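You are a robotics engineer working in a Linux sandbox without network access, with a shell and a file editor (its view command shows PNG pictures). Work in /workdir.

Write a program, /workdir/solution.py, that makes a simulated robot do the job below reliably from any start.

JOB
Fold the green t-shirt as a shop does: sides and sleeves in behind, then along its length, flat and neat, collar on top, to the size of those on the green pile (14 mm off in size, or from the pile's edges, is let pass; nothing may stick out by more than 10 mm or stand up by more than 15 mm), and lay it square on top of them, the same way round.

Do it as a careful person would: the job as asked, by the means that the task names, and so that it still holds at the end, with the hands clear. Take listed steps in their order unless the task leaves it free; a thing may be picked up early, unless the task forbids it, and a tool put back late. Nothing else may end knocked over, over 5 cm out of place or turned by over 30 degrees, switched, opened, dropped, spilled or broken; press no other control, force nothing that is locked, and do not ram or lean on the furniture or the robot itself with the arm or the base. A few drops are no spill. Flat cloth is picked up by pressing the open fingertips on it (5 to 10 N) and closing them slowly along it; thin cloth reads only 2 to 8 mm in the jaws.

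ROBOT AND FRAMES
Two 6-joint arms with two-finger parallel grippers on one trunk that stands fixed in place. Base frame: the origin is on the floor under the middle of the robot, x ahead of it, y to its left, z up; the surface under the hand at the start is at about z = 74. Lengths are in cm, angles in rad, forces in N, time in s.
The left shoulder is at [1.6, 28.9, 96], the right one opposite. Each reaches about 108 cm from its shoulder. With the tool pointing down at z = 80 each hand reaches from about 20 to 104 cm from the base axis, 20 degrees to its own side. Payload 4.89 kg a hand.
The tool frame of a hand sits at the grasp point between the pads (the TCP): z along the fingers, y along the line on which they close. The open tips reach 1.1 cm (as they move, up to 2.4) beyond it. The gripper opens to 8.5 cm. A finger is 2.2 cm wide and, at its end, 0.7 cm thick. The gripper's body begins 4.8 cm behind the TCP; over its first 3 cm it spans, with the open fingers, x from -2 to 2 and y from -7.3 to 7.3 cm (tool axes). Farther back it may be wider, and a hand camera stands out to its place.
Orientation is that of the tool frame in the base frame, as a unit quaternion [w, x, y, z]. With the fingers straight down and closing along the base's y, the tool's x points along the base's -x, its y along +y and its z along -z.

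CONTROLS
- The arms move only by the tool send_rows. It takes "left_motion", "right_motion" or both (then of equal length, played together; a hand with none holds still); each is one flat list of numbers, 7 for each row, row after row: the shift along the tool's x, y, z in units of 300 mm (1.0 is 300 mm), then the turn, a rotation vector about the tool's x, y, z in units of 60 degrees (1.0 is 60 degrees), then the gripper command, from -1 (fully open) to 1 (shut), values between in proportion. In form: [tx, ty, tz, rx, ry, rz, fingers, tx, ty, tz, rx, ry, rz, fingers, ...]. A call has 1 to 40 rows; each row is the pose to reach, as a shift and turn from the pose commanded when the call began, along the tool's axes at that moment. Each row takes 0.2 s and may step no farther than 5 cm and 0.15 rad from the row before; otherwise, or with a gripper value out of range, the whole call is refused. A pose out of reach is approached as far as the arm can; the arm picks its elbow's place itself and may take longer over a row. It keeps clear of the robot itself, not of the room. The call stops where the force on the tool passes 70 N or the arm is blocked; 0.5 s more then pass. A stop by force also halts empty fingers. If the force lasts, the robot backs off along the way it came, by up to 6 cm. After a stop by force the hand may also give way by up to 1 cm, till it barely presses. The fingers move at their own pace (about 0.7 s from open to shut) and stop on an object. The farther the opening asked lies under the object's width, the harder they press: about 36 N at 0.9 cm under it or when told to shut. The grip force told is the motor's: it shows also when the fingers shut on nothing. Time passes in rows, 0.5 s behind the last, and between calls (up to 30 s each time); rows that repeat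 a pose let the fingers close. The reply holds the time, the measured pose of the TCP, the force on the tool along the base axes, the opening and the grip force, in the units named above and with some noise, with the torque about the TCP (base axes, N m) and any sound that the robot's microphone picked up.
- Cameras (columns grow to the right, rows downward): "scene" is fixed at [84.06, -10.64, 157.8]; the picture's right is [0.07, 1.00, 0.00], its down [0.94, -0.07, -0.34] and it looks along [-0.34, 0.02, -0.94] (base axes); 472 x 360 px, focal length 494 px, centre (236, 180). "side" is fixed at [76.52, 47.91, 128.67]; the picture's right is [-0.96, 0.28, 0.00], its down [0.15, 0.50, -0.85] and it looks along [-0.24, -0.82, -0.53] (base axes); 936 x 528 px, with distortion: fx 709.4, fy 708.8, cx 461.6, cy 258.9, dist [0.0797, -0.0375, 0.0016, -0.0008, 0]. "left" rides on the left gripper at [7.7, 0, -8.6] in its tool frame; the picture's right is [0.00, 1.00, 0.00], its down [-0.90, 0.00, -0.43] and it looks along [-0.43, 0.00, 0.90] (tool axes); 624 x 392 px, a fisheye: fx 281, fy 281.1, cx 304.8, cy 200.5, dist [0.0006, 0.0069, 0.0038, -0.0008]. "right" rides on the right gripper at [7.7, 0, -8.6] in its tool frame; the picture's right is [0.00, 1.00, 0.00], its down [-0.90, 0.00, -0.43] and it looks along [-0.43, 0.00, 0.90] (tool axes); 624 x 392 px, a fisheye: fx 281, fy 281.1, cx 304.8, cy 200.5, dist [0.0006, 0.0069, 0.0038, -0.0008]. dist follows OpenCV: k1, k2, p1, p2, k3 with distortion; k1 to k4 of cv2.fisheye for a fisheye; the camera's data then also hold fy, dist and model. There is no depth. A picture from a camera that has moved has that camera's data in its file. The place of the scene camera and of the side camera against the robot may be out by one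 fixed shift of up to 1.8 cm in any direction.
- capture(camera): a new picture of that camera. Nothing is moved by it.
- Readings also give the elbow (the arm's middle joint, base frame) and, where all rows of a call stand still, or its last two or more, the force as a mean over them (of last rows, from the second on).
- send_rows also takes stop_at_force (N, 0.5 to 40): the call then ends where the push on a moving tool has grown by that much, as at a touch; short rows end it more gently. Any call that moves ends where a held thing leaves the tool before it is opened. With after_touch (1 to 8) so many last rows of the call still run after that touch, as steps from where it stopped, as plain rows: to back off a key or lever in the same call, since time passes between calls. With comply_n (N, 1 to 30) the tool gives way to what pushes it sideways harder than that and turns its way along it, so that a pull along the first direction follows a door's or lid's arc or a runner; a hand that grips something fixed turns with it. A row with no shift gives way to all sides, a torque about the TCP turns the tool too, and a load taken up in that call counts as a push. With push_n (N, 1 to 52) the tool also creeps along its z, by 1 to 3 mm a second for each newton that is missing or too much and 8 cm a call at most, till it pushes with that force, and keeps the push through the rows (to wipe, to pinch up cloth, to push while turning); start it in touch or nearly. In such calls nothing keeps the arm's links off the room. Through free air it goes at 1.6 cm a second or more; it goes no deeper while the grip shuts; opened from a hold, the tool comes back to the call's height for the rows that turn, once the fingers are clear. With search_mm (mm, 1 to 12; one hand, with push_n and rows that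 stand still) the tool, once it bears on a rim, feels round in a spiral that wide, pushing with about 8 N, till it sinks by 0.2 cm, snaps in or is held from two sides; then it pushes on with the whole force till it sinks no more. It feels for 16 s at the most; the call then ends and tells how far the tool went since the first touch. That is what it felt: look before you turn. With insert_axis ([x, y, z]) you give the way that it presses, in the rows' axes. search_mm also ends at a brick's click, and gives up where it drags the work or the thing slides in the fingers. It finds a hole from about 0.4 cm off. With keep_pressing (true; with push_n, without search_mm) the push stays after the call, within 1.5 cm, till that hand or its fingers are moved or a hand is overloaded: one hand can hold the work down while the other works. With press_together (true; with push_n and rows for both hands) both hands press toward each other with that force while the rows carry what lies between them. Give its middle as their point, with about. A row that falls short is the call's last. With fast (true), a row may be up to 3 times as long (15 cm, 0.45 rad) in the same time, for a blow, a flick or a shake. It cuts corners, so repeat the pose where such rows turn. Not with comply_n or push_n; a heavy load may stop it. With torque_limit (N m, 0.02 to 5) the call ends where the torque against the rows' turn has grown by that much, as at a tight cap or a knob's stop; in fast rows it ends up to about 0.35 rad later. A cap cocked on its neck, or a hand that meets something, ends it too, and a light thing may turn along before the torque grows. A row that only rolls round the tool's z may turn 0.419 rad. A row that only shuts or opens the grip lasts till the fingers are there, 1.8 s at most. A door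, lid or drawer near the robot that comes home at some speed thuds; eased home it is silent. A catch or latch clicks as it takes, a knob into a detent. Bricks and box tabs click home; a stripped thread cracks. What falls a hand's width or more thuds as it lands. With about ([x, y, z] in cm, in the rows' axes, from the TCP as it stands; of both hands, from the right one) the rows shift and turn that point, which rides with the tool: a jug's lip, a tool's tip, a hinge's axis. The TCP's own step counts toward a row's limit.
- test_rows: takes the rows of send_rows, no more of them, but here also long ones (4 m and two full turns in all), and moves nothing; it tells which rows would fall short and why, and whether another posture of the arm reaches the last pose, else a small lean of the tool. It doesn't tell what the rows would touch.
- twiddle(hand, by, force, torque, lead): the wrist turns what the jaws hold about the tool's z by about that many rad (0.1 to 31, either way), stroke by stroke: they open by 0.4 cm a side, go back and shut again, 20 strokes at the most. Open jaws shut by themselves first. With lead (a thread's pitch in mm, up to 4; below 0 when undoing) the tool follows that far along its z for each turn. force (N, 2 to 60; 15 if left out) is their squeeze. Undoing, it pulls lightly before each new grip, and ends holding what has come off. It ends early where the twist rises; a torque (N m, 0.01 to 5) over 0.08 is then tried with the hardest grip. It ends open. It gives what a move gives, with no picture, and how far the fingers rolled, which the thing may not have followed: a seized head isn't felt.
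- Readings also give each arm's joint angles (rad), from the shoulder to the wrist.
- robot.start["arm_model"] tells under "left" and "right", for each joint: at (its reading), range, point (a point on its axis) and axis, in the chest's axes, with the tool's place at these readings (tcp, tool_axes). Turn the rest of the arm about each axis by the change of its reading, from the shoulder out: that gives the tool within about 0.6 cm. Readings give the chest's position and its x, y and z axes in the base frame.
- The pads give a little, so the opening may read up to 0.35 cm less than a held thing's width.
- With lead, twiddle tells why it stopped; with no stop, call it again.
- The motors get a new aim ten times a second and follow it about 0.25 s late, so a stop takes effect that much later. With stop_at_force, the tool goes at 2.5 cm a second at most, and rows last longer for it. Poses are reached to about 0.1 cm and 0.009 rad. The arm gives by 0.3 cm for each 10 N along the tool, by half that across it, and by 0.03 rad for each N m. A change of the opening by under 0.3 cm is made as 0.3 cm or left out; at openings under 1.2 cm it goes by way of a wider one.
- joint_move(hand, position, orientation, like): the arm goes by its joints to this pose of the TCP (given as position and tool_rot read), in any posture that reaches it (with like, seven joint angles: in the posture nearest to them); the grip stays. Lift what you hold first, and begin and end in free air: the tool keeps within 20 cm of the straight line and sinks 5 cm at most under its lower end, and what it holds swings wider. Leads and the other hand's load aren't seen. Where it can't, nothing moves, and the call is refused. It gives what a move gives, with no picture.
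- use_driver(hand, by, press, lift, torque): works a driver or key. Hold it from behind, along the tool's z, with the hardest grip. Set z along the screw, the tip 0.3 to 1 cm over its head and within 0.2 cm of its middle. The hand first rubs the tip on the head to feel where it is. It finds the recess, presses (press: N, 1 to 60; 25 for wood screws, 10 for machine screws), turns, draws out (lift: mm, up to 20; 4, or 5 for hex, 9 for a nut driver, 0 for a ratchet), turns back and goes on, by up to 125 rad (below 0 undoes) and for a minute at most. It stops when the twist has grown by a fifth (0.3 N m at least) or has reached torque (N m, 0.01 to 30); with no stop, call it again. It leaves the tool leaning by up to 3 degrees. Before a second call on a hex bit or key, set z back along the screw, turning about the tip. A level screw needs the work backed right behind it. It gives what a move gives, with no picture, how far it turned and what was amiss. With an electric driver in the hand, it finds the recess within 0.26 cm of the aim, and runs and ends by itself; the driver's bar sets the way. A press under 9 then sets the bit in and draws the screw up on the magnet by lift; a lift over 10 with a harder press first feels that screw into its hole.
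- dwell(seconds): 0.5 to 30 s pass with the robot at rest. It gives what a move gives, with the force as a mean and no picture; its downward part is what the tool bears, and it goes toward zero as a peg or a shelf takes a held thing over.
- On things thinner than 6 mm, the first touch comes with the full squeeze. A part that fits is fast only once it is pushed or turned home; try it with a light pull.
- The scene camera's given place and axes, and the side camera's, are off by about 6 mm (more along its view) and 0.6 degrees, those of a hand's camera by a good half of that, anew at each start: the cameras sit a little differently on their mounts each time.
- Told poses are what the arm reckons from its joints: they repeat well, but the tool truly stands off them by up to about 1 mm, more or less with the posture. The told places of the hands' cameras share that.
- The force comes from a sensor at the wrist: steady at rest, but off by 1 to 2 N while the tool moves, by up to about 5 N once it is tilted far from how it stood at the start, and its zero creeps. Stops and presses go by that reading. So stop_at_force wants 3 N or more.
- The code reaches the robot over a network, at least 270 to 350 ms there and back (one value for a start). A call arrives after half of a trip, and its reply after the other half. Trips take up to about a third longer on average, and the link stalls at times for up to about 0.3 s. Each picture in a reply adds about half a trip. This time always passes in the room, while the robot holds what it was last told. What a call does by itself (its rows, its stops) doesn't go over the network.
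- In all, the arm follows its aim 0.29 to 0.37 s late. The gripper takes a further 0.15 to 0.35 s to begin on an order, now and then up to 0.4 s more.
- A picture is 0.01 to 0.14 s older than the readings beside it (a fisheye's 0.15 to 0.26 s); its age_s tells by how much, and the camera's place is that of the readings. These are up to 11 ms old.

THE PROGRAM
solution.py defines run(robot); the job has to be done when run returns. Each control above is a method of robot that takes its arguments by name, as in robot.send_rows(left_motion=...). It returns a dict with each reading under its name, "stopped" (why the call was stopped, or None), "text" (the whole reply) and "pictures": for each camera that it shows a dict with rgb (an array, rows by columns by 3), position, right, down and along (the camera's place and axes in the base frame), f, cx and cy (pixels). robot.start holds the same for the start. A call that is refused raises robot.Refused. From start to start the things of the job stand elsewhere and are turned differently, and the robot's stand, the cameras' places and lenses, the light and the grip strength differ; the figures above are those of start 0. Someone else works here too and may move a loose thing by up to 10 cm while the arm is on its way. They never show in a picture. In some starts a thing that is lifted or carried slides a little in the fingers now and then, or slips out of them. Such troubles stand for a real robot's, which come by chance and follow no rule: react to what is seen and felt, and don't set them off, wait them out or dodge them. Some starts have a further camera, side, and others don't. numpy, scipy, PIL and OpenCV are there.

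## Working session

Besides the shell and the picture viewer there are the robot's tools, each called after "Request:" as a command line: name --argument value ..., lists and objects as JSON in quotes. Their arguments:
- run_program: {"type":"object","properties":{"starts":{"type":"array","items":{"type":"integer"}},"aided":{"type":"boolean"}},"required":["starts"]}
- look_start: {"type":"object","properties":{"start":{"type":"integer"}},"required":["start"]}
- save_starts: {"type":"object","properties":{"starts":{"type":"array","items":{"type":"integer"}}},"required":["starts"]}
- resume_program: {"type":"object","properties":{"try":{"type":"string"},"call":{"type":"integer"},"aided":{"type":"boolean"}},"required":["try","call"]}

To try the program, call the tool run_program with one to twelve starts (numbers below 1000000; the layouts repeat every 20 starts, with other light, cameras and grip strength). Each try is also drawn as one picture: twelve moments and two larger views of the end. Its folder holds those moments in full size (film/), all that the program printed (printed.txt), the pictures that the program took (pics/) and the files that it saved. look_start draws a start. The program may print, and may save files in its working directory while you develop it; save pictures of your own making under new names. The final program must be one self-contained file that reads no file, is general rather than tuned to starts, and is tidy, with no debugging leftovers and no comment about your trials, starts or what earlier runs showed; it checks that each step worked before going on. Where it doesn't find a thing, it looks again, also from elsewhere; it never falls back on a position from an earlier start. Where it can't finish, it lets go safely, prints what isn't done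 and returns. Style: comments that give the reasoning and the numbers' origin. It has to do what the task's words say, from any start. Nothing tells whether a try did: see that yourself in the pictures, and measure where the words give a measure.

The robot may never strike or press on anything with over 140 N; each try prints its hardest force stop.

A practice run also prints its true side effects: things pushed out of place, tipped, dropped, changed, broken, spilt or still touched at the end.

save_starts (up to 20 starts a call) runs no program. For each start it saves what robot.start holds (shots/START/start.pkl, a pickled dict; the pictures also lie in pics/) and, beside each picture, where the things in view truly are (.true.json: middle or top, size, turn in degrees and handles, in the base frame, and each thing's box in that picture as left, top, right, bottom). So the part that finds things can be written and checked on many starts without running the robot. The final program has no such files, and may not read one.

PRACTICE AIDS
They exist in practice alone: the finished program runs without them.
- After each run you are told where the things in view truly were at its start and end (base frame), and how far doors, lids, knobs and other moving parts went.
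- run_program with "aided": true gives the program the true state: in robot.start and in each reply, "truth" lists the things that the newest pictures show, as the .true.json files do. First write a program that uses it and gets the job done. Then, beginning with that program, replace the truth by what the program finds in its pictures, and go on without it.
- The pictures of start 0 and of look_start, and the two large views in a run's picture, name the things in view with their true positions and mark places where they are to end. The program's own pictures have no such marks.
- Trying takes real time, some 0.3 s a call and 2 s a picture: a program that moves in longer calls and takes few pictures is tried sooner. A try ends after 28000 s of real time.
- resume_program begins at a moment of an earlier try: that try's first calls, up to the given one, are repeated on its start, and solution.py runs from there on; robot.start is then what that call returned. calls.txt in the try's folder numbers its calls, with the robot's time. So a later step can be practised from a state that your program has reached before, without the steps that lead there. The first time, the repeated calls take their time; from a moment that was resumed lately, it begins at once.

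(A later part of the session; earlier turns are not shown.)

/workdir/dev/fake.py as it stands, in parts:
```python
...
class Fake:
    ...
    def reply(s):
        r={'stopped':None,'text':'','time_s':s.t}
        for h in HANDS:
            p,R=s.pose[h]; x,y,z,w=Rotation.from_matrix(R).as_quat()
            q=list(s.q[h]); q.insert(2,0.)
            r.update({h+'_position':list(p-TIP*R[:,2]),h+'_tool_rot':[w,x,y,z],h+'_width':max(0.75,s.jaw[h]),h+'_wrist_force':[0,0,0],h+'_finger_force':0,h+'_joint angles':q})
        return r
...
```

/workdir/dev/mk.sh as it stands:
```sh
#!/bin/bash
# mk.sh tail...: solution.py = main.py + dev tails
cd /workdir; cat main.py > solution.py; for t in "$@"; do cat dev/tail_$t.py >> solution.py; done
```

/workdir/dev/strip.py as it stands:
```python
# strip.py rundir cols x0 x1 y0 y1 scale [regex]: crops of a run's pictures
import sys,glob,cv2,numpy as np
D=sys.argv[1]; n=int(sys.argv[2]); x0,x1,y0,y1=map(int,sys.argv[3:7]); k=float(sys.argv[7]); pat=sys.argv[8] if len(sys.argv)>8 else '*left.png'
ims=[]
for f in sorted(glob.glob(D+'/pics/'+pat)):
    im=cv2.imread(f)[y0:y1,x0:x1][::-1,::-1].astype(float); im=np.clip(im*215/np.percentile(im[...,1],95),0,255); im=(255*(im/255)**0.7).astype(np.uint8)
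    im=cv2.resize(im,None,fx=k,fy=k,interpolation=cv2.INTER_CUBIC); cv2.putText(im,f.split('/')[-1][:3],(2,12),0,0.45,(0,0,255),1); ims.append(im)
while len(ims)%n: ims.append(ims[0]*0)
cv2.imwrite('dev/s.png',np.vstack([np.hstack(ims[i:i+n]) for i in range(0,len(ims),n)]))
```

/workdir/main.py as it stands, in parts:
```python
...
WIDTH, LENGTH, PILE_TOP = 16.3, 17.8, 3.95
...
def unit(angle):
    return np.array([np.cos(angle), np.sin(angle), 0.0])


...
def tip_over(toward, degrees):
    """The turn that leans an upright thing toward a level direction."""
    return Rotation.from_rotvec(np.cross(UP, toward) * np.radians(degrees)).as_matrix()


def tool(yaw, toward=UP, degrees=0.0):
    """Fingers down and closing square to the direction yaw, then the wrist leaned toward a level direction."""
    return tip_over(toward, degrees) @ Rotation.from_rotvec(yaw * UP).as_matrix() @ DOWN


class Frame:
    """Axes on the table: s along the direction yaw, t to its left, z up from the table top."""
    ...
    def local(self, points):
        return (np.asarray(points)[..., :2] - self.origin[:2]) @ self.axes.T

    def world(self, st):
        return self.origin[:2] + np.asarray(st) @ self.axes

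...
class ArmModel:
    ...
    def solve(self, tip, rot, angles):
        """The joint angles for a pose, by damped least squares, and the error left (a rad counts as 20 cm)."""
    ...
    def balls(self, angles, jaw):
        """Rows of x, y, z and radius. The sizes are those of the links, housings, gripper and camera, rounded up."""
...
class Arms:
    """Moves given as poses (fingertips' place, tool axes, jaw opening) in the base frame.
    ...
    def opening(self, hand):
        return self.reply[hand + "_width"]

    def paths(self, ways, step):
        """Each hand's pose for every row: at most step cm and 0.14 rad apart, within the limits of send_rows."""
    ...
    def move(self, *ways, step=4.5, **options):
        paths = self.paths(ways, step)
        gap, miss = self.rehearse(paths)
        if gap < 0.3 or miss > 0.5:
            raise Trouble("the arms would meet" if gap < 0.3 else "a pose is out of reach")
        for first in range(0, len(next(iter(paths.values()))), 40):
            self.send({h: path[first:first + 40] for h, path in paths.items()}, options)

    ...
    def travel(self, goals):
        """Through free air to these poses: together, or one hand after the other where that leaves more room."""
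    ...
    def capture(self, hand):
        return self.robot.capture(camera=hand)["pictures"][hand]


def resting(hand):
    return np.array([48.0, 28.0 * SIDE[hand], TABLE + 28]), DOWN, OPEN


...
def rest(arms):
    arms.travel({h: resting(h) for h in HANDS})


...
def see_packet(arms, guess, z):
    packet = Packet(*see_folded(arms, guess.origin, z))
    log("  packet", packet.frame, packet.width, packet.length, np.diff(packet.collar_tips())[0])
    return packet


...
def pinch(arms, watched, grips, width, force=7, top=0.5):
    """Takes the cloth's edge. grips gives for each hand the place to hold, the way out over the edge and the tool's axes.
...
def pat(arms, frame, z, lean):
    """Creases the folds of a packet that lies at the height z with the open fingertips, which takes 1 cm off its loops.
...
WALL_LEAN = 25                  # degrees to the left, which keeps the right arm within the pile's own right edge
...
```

View /workdir/dev/s.png

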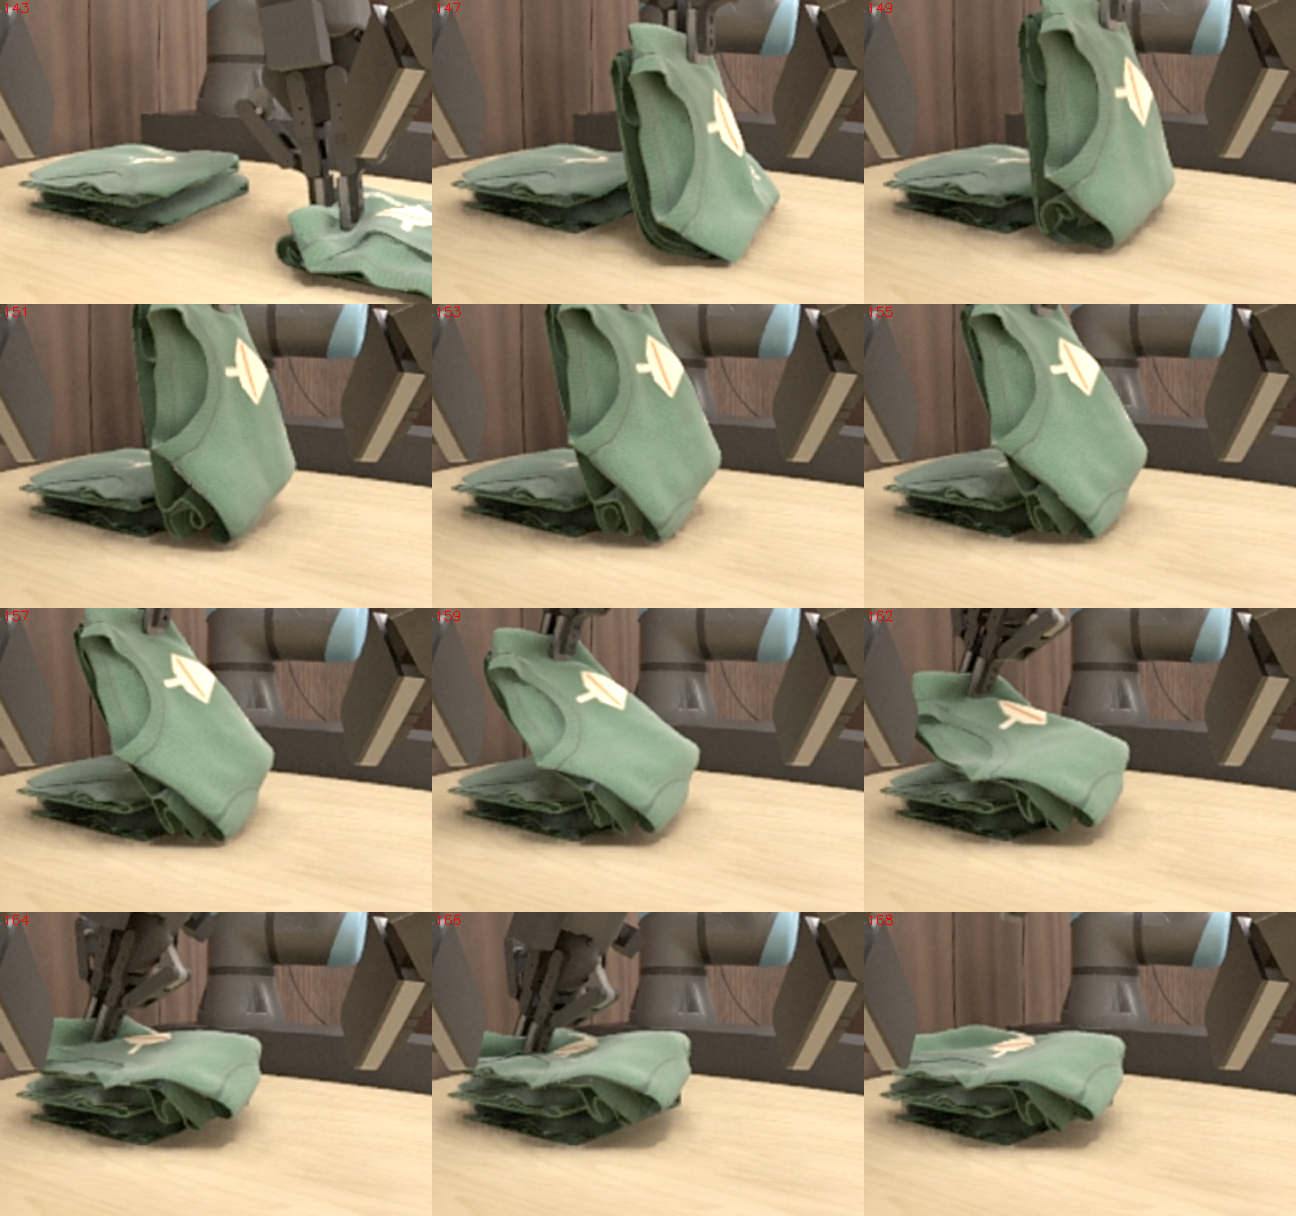

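```bash
cd /workdir; cat > dev/t9.py <<'EOF'
import sys,pickle,json,glob; sys.path.insert(0,'.')
from main import *
for L in range(20):
    class R: start=pickle.load(open(f'shots/{L}/start.pkl','rb'))
    A=sum((json.load(open(f))['things'] for f in glob.glob(f'shots/{L}/pics/*.true.json')),[])
    T=max((t for t in A if t['name'].startswith('folded')),key=lambda t:t['centre'][2]); P=Frame(*T['centre'][:2],np.radians(T['yaw']+90))
    ymin=P.world(np.array([(a*8.9,b*8.15) for a in(1,-1) for b in(1,-1)]))[:,1].min()
    out=[]
    for sg in (-1,1):
      for (s,z,lf,ll) in ((-8,18,0,0),(3,5,10,0),(3,5,30,0),(3,5,10,10)):
        arms=Arms(R); m=arms.models['right']; a=np.array(arms.reply["right_joint angles"])[m.moving]
        pose=(P(s,0,z),tip_over(P.across,ll)@tool(P.yaw+sg*np.pi/2,P.along,lf),0.0)
        for tip,rot,j in arms.paths([{'right':pose}],4.5)['right']: a,e=m.solve(tip,rot,a)
        B=m.balls(a,4); B=B[B[:,0]>25]
        out.append('%5.1f%s'%(ymin-(B[:,1]-B[:,3]).min(),'!' if e>0.3 else ' '))
    print(L,P,'%.1f'%ymin,*out)
EOF
python3 dev/t9.py
```

```text
0 (72.50, -46.50, -24.0 deg) -57.6   1.6    7.5   11.1    4.1    1.6    7.5   11.2    4.1 
1 (70.40, -34.80, 13.0 deg) -44.7   9.1    6.5    4.9    2.7    9.1    6.5    4.9    2.7 
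2 (48.60, -36.20, 29.0 deg) -47.6   7.2    2.8   -0.5   -0.3    7.2    2.8   -0.5   -0.3 
3 (45.80, -27.30, 17.0 deg) -37.7  10.4    6.9    5.8    4.6   10.4    6.9    5.8    4.6 
4 (57.00, -31.30, -25.0 deg) -42.4   4.4    9.8   13.1    6.4    4.4    9.8   13.1    6.5 
5 (69.60, -34.60, 21.0 deg) -45.4   9.1    4.8    2.2    1.2    9.1    4.8    2.1    1.2 
6 (50.60, -34.60, 32.0 deg) -46.2   8.1    2.7   -1.1   -0.3    8.1    2.7   -1.1   -0.3 
7 (64.30, -40.40, 27.0 deg) -51.7   7.5    2.6   -0.5   -0.7    7.5    2.6   -0.5   -0.7 
8 (70.00, -33.90, 32.0 deg) -45.5   9.5    3.0   -1.1   -0.3    9.5    3.0   -1.1   -0.4 
9 (60.80, -38.20, 32.0 deg) -49.8   7.9    2.2   -1.6   -1.0    7.9    2.2   -1.6   -1.0 
10 (67.90, -34.10, 5.0 deg) -43.0   9.4    8.5    8.0    4.7    9.4    8.5    8.0    4.7 
11 (58.60, -36.10, 10.0 deg) -45.7   8.3    6.8    5.8    3.1    8.3    6.8    5.8    3.1 
12 (55.40, -39.10, -22.0 deg) -50.0   2.8    8.0   11.3    4.8    2.9    8.0   11.3    4.8 
13 (53.10, -33.10, 4.0 deg) -41.9   9.2    8.8    8.4    5.1    9.2    8.8    8.4    5.1 
14 (71.20, -33.30, -21.0 deg) -44.1   4.8    9.6   12.6    6.0    4.8    9.6   12.6    6.0 
15 (49.70, -36.90, 25.0 deg) -48.0   7.0    3.4    0.5    0.1    7.0    3.3    0.5    0.1 
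16 (46.90, -41.60, 18.0 deg) -52.1   0.3    3.4    1.9    0.1    1.8    3.4    1.9    0.1 
17 (54.50, -29.80, 30.0 deg) -41.3   9.9    3.9    1.6    1.9    9.9    3.9    1.6    1.9 
18 (59.40, -32.70, -4.0 deg) -41.5   8.7    9.8   10.5    6.0    8.7    9.8   10.5    6.0 
19 (45.50, -32.80, -1.0 deg) -41.1   8.9    9.7   10.0    6.1    8.9    9.7   10.0    6.1 
```

```bash
cd /workdir && cat > dev/tail_e.py <<'EOF'

def slab2(arms, tag, cam="left"):
    r = arms.robot.capture(camera=cam)
    out = {}
    for t in r.get("truth", []):
        if t["name"].startswith("folded"): out[round(t["centre"][2])] = (np.round(PILE.local(t["centre"]), 1).tolist(), t.get("yaw"))
    print(tag, out.get(77), arms.opening("right"), flush=True)
PILE = Frame(45.51, -32.74, np.radians(-1.2))
PACK = Frame(64.82, 0.70, np.radians(-1.5))
def watch(frame, d=24):
    yaw = frame.yaw - np.pi / 2
    return {"left": (frame(0, d, 8), tool(yaw, -unit(yaw), 48), 8.5)}
def run(robot):
    arms = Arms(robot)
    arms.camera_error["right"] = np.r_[-0.11, -0.02, 0.49, np.radians([-0.07, -0.52, -0.28])]
    S0, W, SIDEWAYS = 3.2, 6.0, 20
    def at(frame, s, z, lean, jaw=0.0):
        return {"right": (frame(s, 0, z), tip_over(frame.across, SIDEWAYS) @ tool(frame.yaw - np.pi / 2, frame.along, lean), jaw)}
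    rest(arms)
    arms.travel(watch(PACK, 27))
    pinch(arms, [], {"right": (PACK(S0, 0), PACK.along, at(PACK, 0, 0, 9)["right"][1])}, W, force=7, top=0.8)
    slab2(arms, "pinched")
    for w in [(S0 - 1, 5, 5), (S0 - 5, 11, 0), (S0 - 8, 19.5, 0)]:
        arms.move(at(PACK, *w), step=2)
        slab2(arms, w)
    arms.move({**at(PILE, -8, 19.5, 0), **watch(PILE, 27)}, step=2.5)
    slab2(arms, "over")
    for w in [(-7.5, 17, 0), (-5, 15, 0), (-2, 12.5, 5), (1, 9.5, 10), (S0 + 0.3, PILE_TOP + 1.6, 20)]:
        arms.move(at(PILE, *w), step=1.5)
        slab2(arms, w)
    arms.move({**at(PILE, S0 + 1.3, PILE_TOP + 2.2, 20, 3), "rows": 4}, {**at(PILE, S0 + 1.3, PILE_TOP + 2.2, 20, 3), "rows": 2},
              at(PILE, S0 + 3.5, PILE_TOP + 5, 20, 3), at(PILE, S0 + 3.5, PILE_TOP + 14, 10, 3), step=2.5)
    slab2(arms, "end")
    arms.travel({"left": resting("left")})
    see_packet(arms, PILE, PILE_TOP + 1.3)
EOF
dev/mk.sh truth x e
```

```text
(no output)
```

Request:
resume_program --try "runs/050_start59" --call 94 --aided true

```text
start 59: the program crashed; ended at 246 s after 30 calls; force stops 0; side effects: none; picture: runs/054_start59/film.png
truly, at the start (base frame, cm): green t-shirt middle [60.4, -5.7, 74.2], its own corners (two of the hem, then the upper outer ends) [[41.7, 7.2, 74.2], [42.6, -19.7, 74.4], [69.8, -26.3, 74.3], [68.5, 15.5, 74.3]], the middle of its top edge [76.4, -5.2, 74.2], 100% lying open; folded green t-shirt middle [45.4, -32.8, 77.0], turned -91.0 degrees; folded green t-shirt middle [45.1, -32.7, 75.0], turned -94.0 degrees; duster middle [61.2, 33.0, 75.8], its own corners [[58.7, 44.2, 74.5], [60.5, 34.5, 74.1], [70.1, 24.5, 74.8], [55.1, 35.9, 74.3]], 25% lying open
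truly, at the end (base frame, cm): green t-shirt middle [43.6, -32.0, 79.3], its own corners (two of the hem, then the upper outer ends) [[51.2, -30.5, 79.9], [50.4, -35.9, 79.7], [45.9, -27.5, 79.5], [45.9, -36.5, 80.0]], the middle of its top edge [50.6, -33.2, 79.4], 27% lying open; folded green t-shirt middle [45.4, -32.8, 77.0], turned -91.0 degrees; folded green t-shirt middle [45.1, -32.7, 75.0], turned -94.0 degrees; duster middle [61.2, 33.0, 75.8], its own corners [[58.7, 44.2, 74.5], [60.5, 34.5, 74.1], [70.1, 24.5, 74.8], [55.1, 35.9, 74.3]], 25% lying open
pinched ([-0.1, -0.1], -91.0) 0.76
(2.2, 5, 5) ([-0.1, -0.1], -91.0) 0.46
(-1.7999999999999998, 11, 0) ([-0.1, -0.1], -91.0) 0.46
(-4.8, 19.5, 0) ([-0.1, -0.1], -91.0) 0.46
over ([-0.1, -0.1], -91.0) 0.46
(-7.5, 17, 0) ([-0.1, -0.1], -91.0) 0.46
(-5, 15, 0) ([-0.1, -0.1], -91.0) 0.46
(-2, 12.5, 5) ([-0.1, -0.1], -91.0) 0.46
(1, 9.5, 10) ([-0.1, -0.1], -91.0) 0.46
(3.5, 5.550000000000001, 20) ([-0.1, -0.1], -91.0) 0.42
end ([-0.1, -0.1], -91.0) 3.04
Traceback (most recent call last):
  File "solution.py", line 993, in run
    see_packet(arms, PILE, PILE_TOP + 1.3)
    ~~~~~~~~~~^^^^^^^^^^^^^^^^^^^^^^^^^^^^
  File "solution.py", line 527, in see_packet
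    packet = Packet(*see_folded(arms, guess.origin, z))
                     ~~~~~~~~~~^^^^^^^^^^^^^^^^^^^^^^^
  File "solution.py", line 935, in g
    out = f(arms, *a, **k)
  File "solution.py", line 517, in see_folded
    view = TopView([look_down(arms, place, z)], place, (24, 24), z)
                    ~~~~~~~~~^^^^^^^^^^^^^^^^
  File "solution.py", line 311, in look_down
    return look_from(arms, np.array([place[0], place[1], TABLE + z + 33]), tool(np.pi / 2, unit(np.pi / 2), 25.5))
  File "solution.py", line 299, in look_from
    arms.travel({"left": resting("left"), "right": (eye - rot @ CAMERA + TIP * rot[:, 2], rot, OPEN)})
    ~~~~~~~~~~~^^^^^^^^^^^^^^^^^^^^^^^^^^^^^^^^^^^^^^^^^^^^^^^^^^^^^^^^^^^^^^^^^^^^^^^^^^^^^^^^^^^^^^^
  File "solution.py", line 261, in travel
    self.move(*best)
    ~~~~~~~~~^^^^^^^
  File "solution.py", line 226, in move
    raise Trouble("the arms would meet" if gap < 0.3 else "a pose is out of reach")
<run_path>.Trouble: a pose is out of reach
```

```bash
cd /workdir && python3 dev/strip.py runs/054_start59 3 170 440 150 340 1.6
```

```text
(no output)
```

View /workdir/dev/s.png

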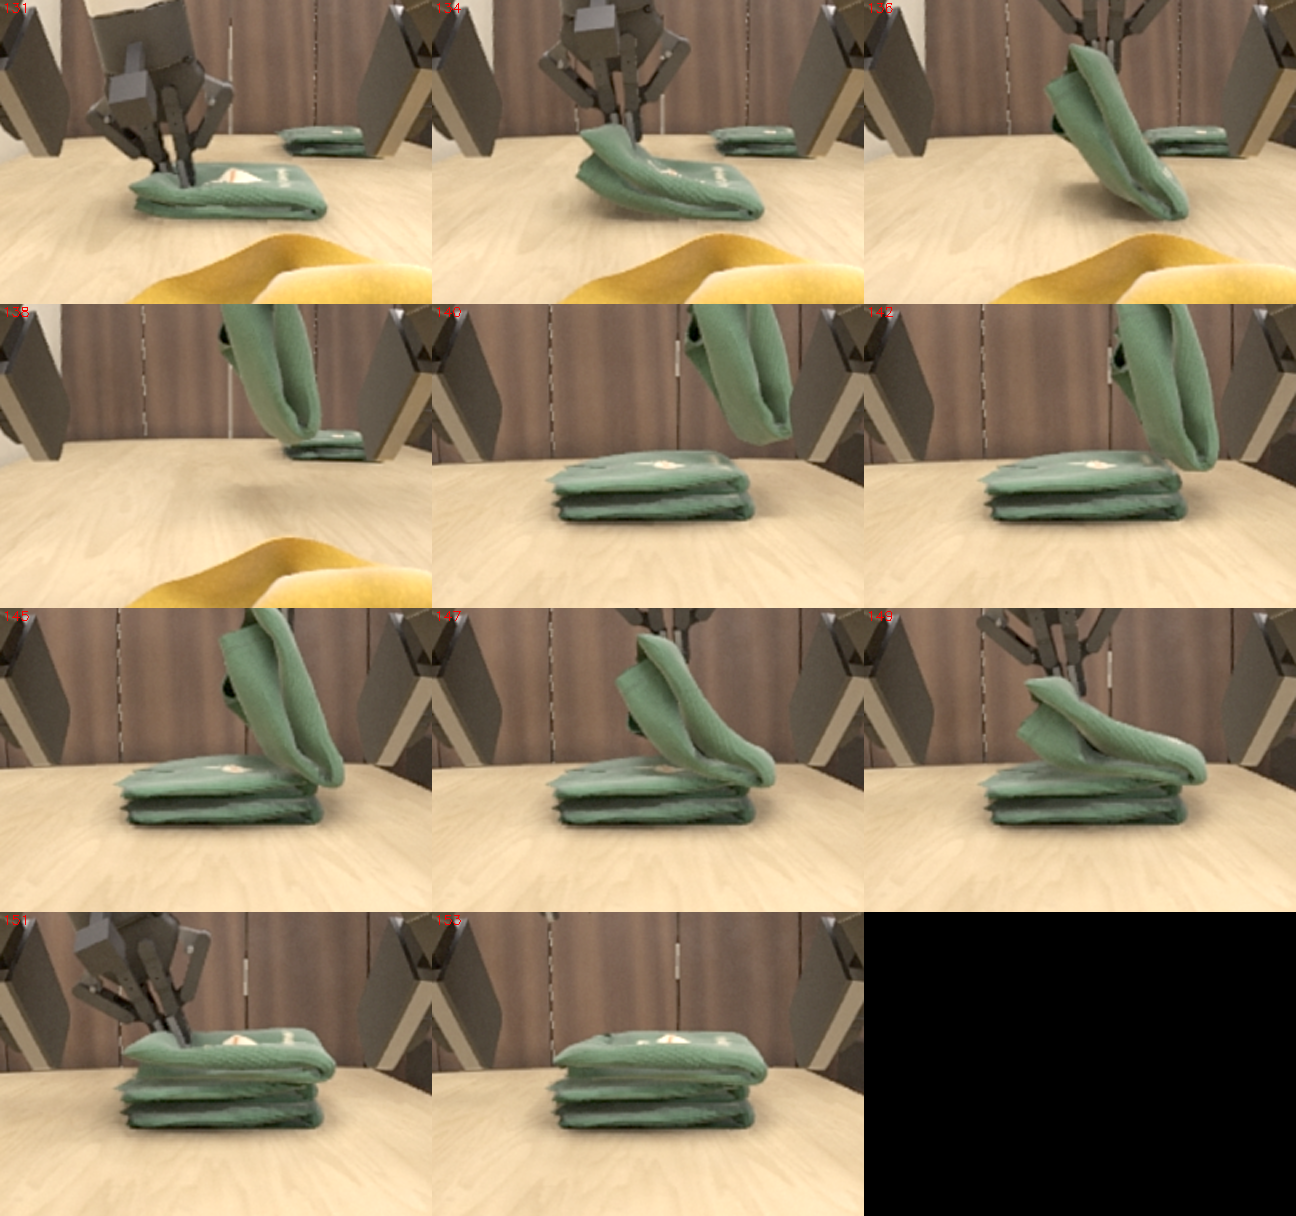

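```bash
cd /workdir && cp main.py dev/main_050.py && cat > dev/tail_e.py <<'EOF'

def slab2(arms, tag, cam="left"):
    r = arms.robot.capture(camera=cam)
    out = {}
    for t in r.get("truth", []):
        if t["name"].startswith("folded"): out[round(t["centre"][2])] = (np.round(PILE.local(t["centre"]), 1).tolist(), t.get("yaw"))
    print(tag, out.get(77), arms.opening("right"), flush=True)
PILE = Frame(45.51, -32.74, np.radians(-1.2))
PACK = Frame(64.82, 0.70, np.radians(-1.5))
def run(robot):
    arms = Arms(robot)
    arms.camera_error["right"] = np.r_[-0.11, -0.02, 0.49, np.radians([-0.07, -0.52, -0.28])]
    S0, W, SIDEWAYS = 3.0, 6.2, 22
    def at(frame, s, z, lean, jaw=0.0):
        return {"right": (frame(s, 0, z), tip_over(frame.across, SIDEWAYS) @ tool(frame.yaw + np.pi / 2, frame.along, lean), jaw)}
    pinch(arms, [], {"right": (PACK(S0, 0), PACK.along, at(PACK, 0, 0, 9)["right"][1])}, W, force=7, top=0.8)
    slab2(arms, "pinched", "right")
    arms.move(at(PACK, S0 - 1, 5, 5), at(PACK, S0 - 5, 11, 0), step=2)
    slab2(arms, "lifted", "right")
    arms.move(at(PACK, S0 - 8, 19.5, 0), at(PILE, -6, 19.5, 0), {**at(PILE, -6, 19.5, 0), "rows": 3}, step=2.5)
    slab2(arms, "over", "right")
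    E = S0 + 0.8
    arms.move(at(PILE, -6, 17, 0), at(PILE, -4, 14.5, 0), at(PILE, -1, 12, 5), at(PILE, 2, 9, 15), at(PILE, E, PILE_TOP + 2, 25), step=1.5)
    slab2(arms, "down", "right")
    arms.move({**at(PILE, E, PILE_TOP + 2.4, 25, 2.2), "rows": 2}, {**at(PILE, E, PILE_TOP + 2.4, 25, 2.2), "rows": 2},
              at(PILE, E + 2.6, PILE_TOP + 5, 21, 2.2), at(PILE, E + 2.6, PILE_TOP + 12, 8, 2.2), step=2.5)
    see_packet(arms, PILE, PILE_TOP + 1.3)
    pat(arms, PILE, PILE_TOP, WALL_LEAN)
    see_packet(arms, PILE, PILE_TOP + 1.1)
EOF
dev/mk.sh truth x e
```

```text
(no output)
```

Request:
resume_program --try "runs/050_start59" --call 94 --aided true

```text
start 59: the program ran to its end; ended at 266 s after 42 calls; force stops 0; side effects: none; picture: runs/055_start59/film.png
truly, at the start (base frame, cm): green t-shirt middle [60.4, -5.7, 74.2], its own corners (two of the hem, then the upper outer ends) [[41.7, 7.2, 74.2], [42.6, -19.7, 74.4], [69.8, -26.3, 74.3], [68.5, 15.5, 74.3]], the middle of its top edge [76.4, -5.2, 74.2], 100% lying open; folded green t-shirt middle [45.4, -32.8, 77.0], turned -91.0 degrees; folded green t-shirt middle [45.1, -32.7, 75.0], turned -94.0 degrees; duster middle [61.2, 33.0, 75.8], its own corners [[58.7, 44.2, 74.5], [60.5, 34.5, 74.1], [70.1, 24.5, 74.8], [55.1, 35.9, 74.3]], 25% lying open
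truly, at the end (base frame, cm): green t-shirt middle [44.3, -32.2, 79.1], its own corners (two of the hem, then the upper outer ends) [[51.6, -29.7, 78.9], [51.8, -35.7, 78.9], [46.2, -27.4, 79.6], [47.4, -36.3, 79.5]], the middle of its top edge [52.3, -32.9, 78.2], 27% lying open; folded green t-shirt middle [45.5, -32.8, 77.0], turned -91.0 degrees; folded green t-shirt middle [45.1, -32.7, 75.0], turned -94.0 degrees; duster middle [61.2, 33.0, 75.8], its own corners [[58.7, 44.2, 74.5], [60.5, 34.5, 74.1], [70.1, 24.5, 74.8], [55.1, 35.9, 74.3]], 25% lying open
pinched ([-0.1, -0.1], -91.0) 0.57
lifted ([-0.1, -0.1], -91.0) 0.57
over ([-0.1, -0.1], -91.0) 0.57
down ([-0.1, -0.1], -91.0) 0.53
    top 7.45  packet (44.96, -32.84, 0.0 deg) 15.3 17.2 -0.2
    top 6.55  packet (45.04, -32.45, -0.8 deg) 15.49 17.86 0.29
```

```bash
cd /workdir && python3 dev/strip.py runs/055_start59 3 90 520 30 392 1.0 '*right.png'
```

```text
(no output)
```

View /workdir/dev/s.png

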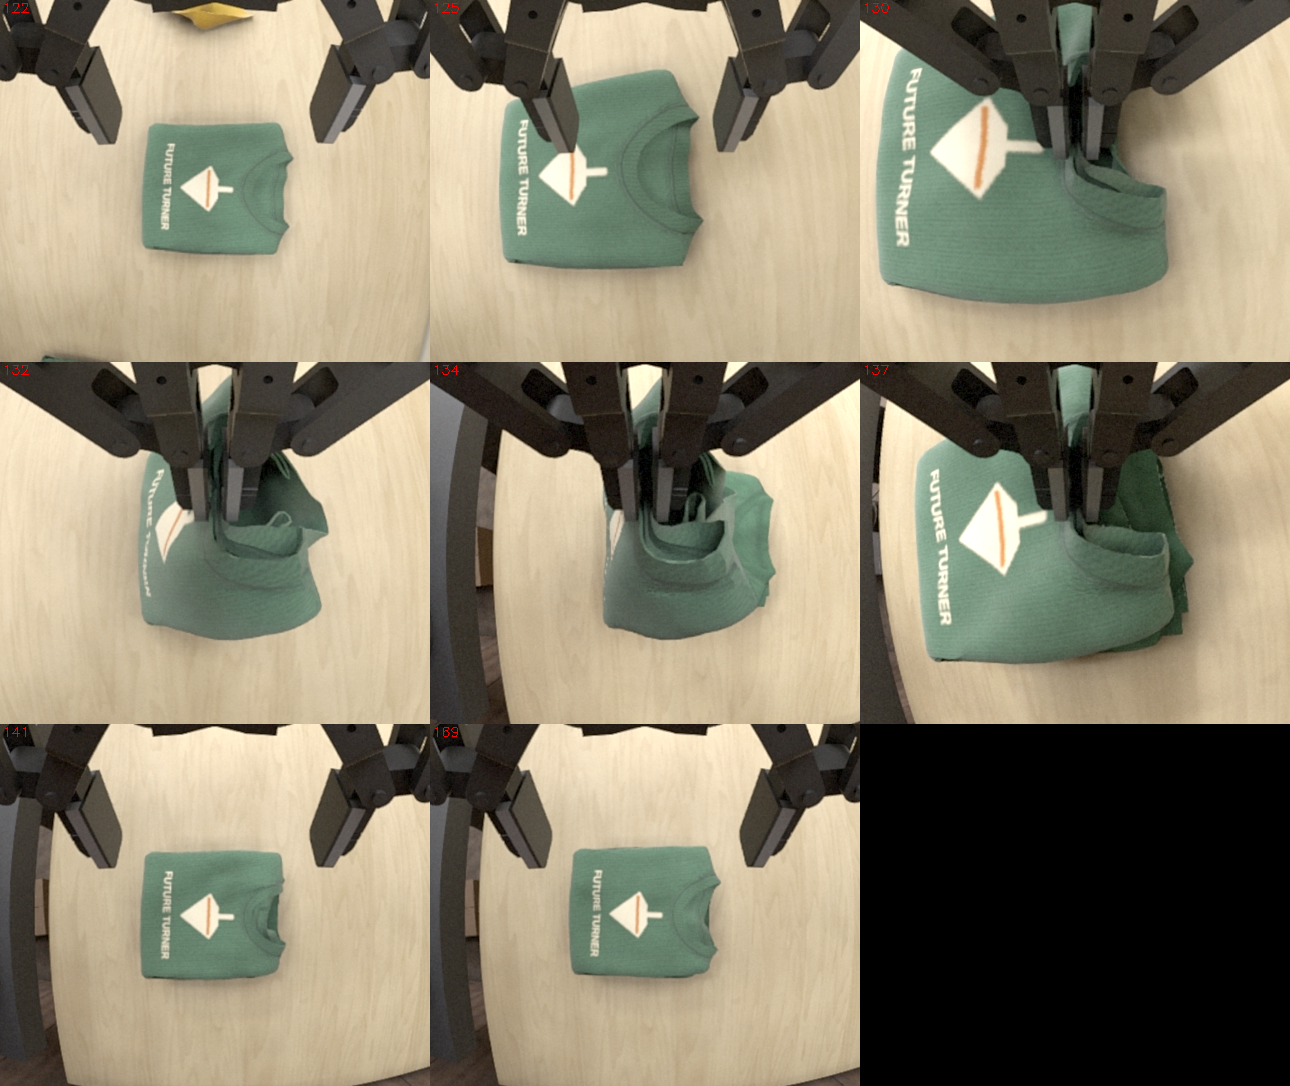

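```bash
cd /workdir && python3 dev/strip.py runs/055_start59 2 220 390 125 280 3.6 '1[46]*right.png'; cat dev/views.py | head -20
```

```text
# views.py run-prefix [px]: for each start of a run a row of the measuring top views (wide and straight down)
import sys,glob,os; sys.path.insert(0,'dev'); sys.path.insert(0,'.')
from lib import *
px=int(sys.argv[2]) if len(sys.argv)>2 else 260; rows=[]; pick=sys.argv[3].split(',') if len(sys.argv)>3 else None
for D in sorted(glob.glob('runs/'+sys.argv[1]+'*')):
    ims=[]
    for f in sorted(glob.glob(D+'/pics/*right.png'))[1:]:
        c=loadpic(f); p=np.array(c['position']); al=c['along'][2]
        if p[2]<93 or f.split('/')[-1][:3]=='000': continue
        if al<-0.995: o,h,z=p[:2],13,p[2]-33
        elif abs(p[2]-119.05)<0.5: o,h,z=p[:2]+[11.25,0],25,74.4
        else: continue
        im=ortho2(c,z,o,0,h,h,2*h/px)[:px,:px]; im=np.clip(im*(200/np.percentile(im[...,1],90)),0,255); im=(255*(im/255)**0.8).astype(np.uint8)
        cv2.putText(im,D.split('start')[1]+'/'+f.split('/')[-1][:3],(2,12),0,0.45,(0,0,255),1); ims.append(im)
    ims=ims[2:]
    if pick: ims=[ims[int(i)] for i in pick if -len(ims)<=int(i)<len(ims)]
    rows.append(ims)
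n=max(map(len,rows))
cv2.imwrite('dev/s.png',np.vstack([np.hstack(r+[np.zeros((px,px,3),np.uint8)]*(n-len(r))) for r in rows])[:,:,::-1])
```

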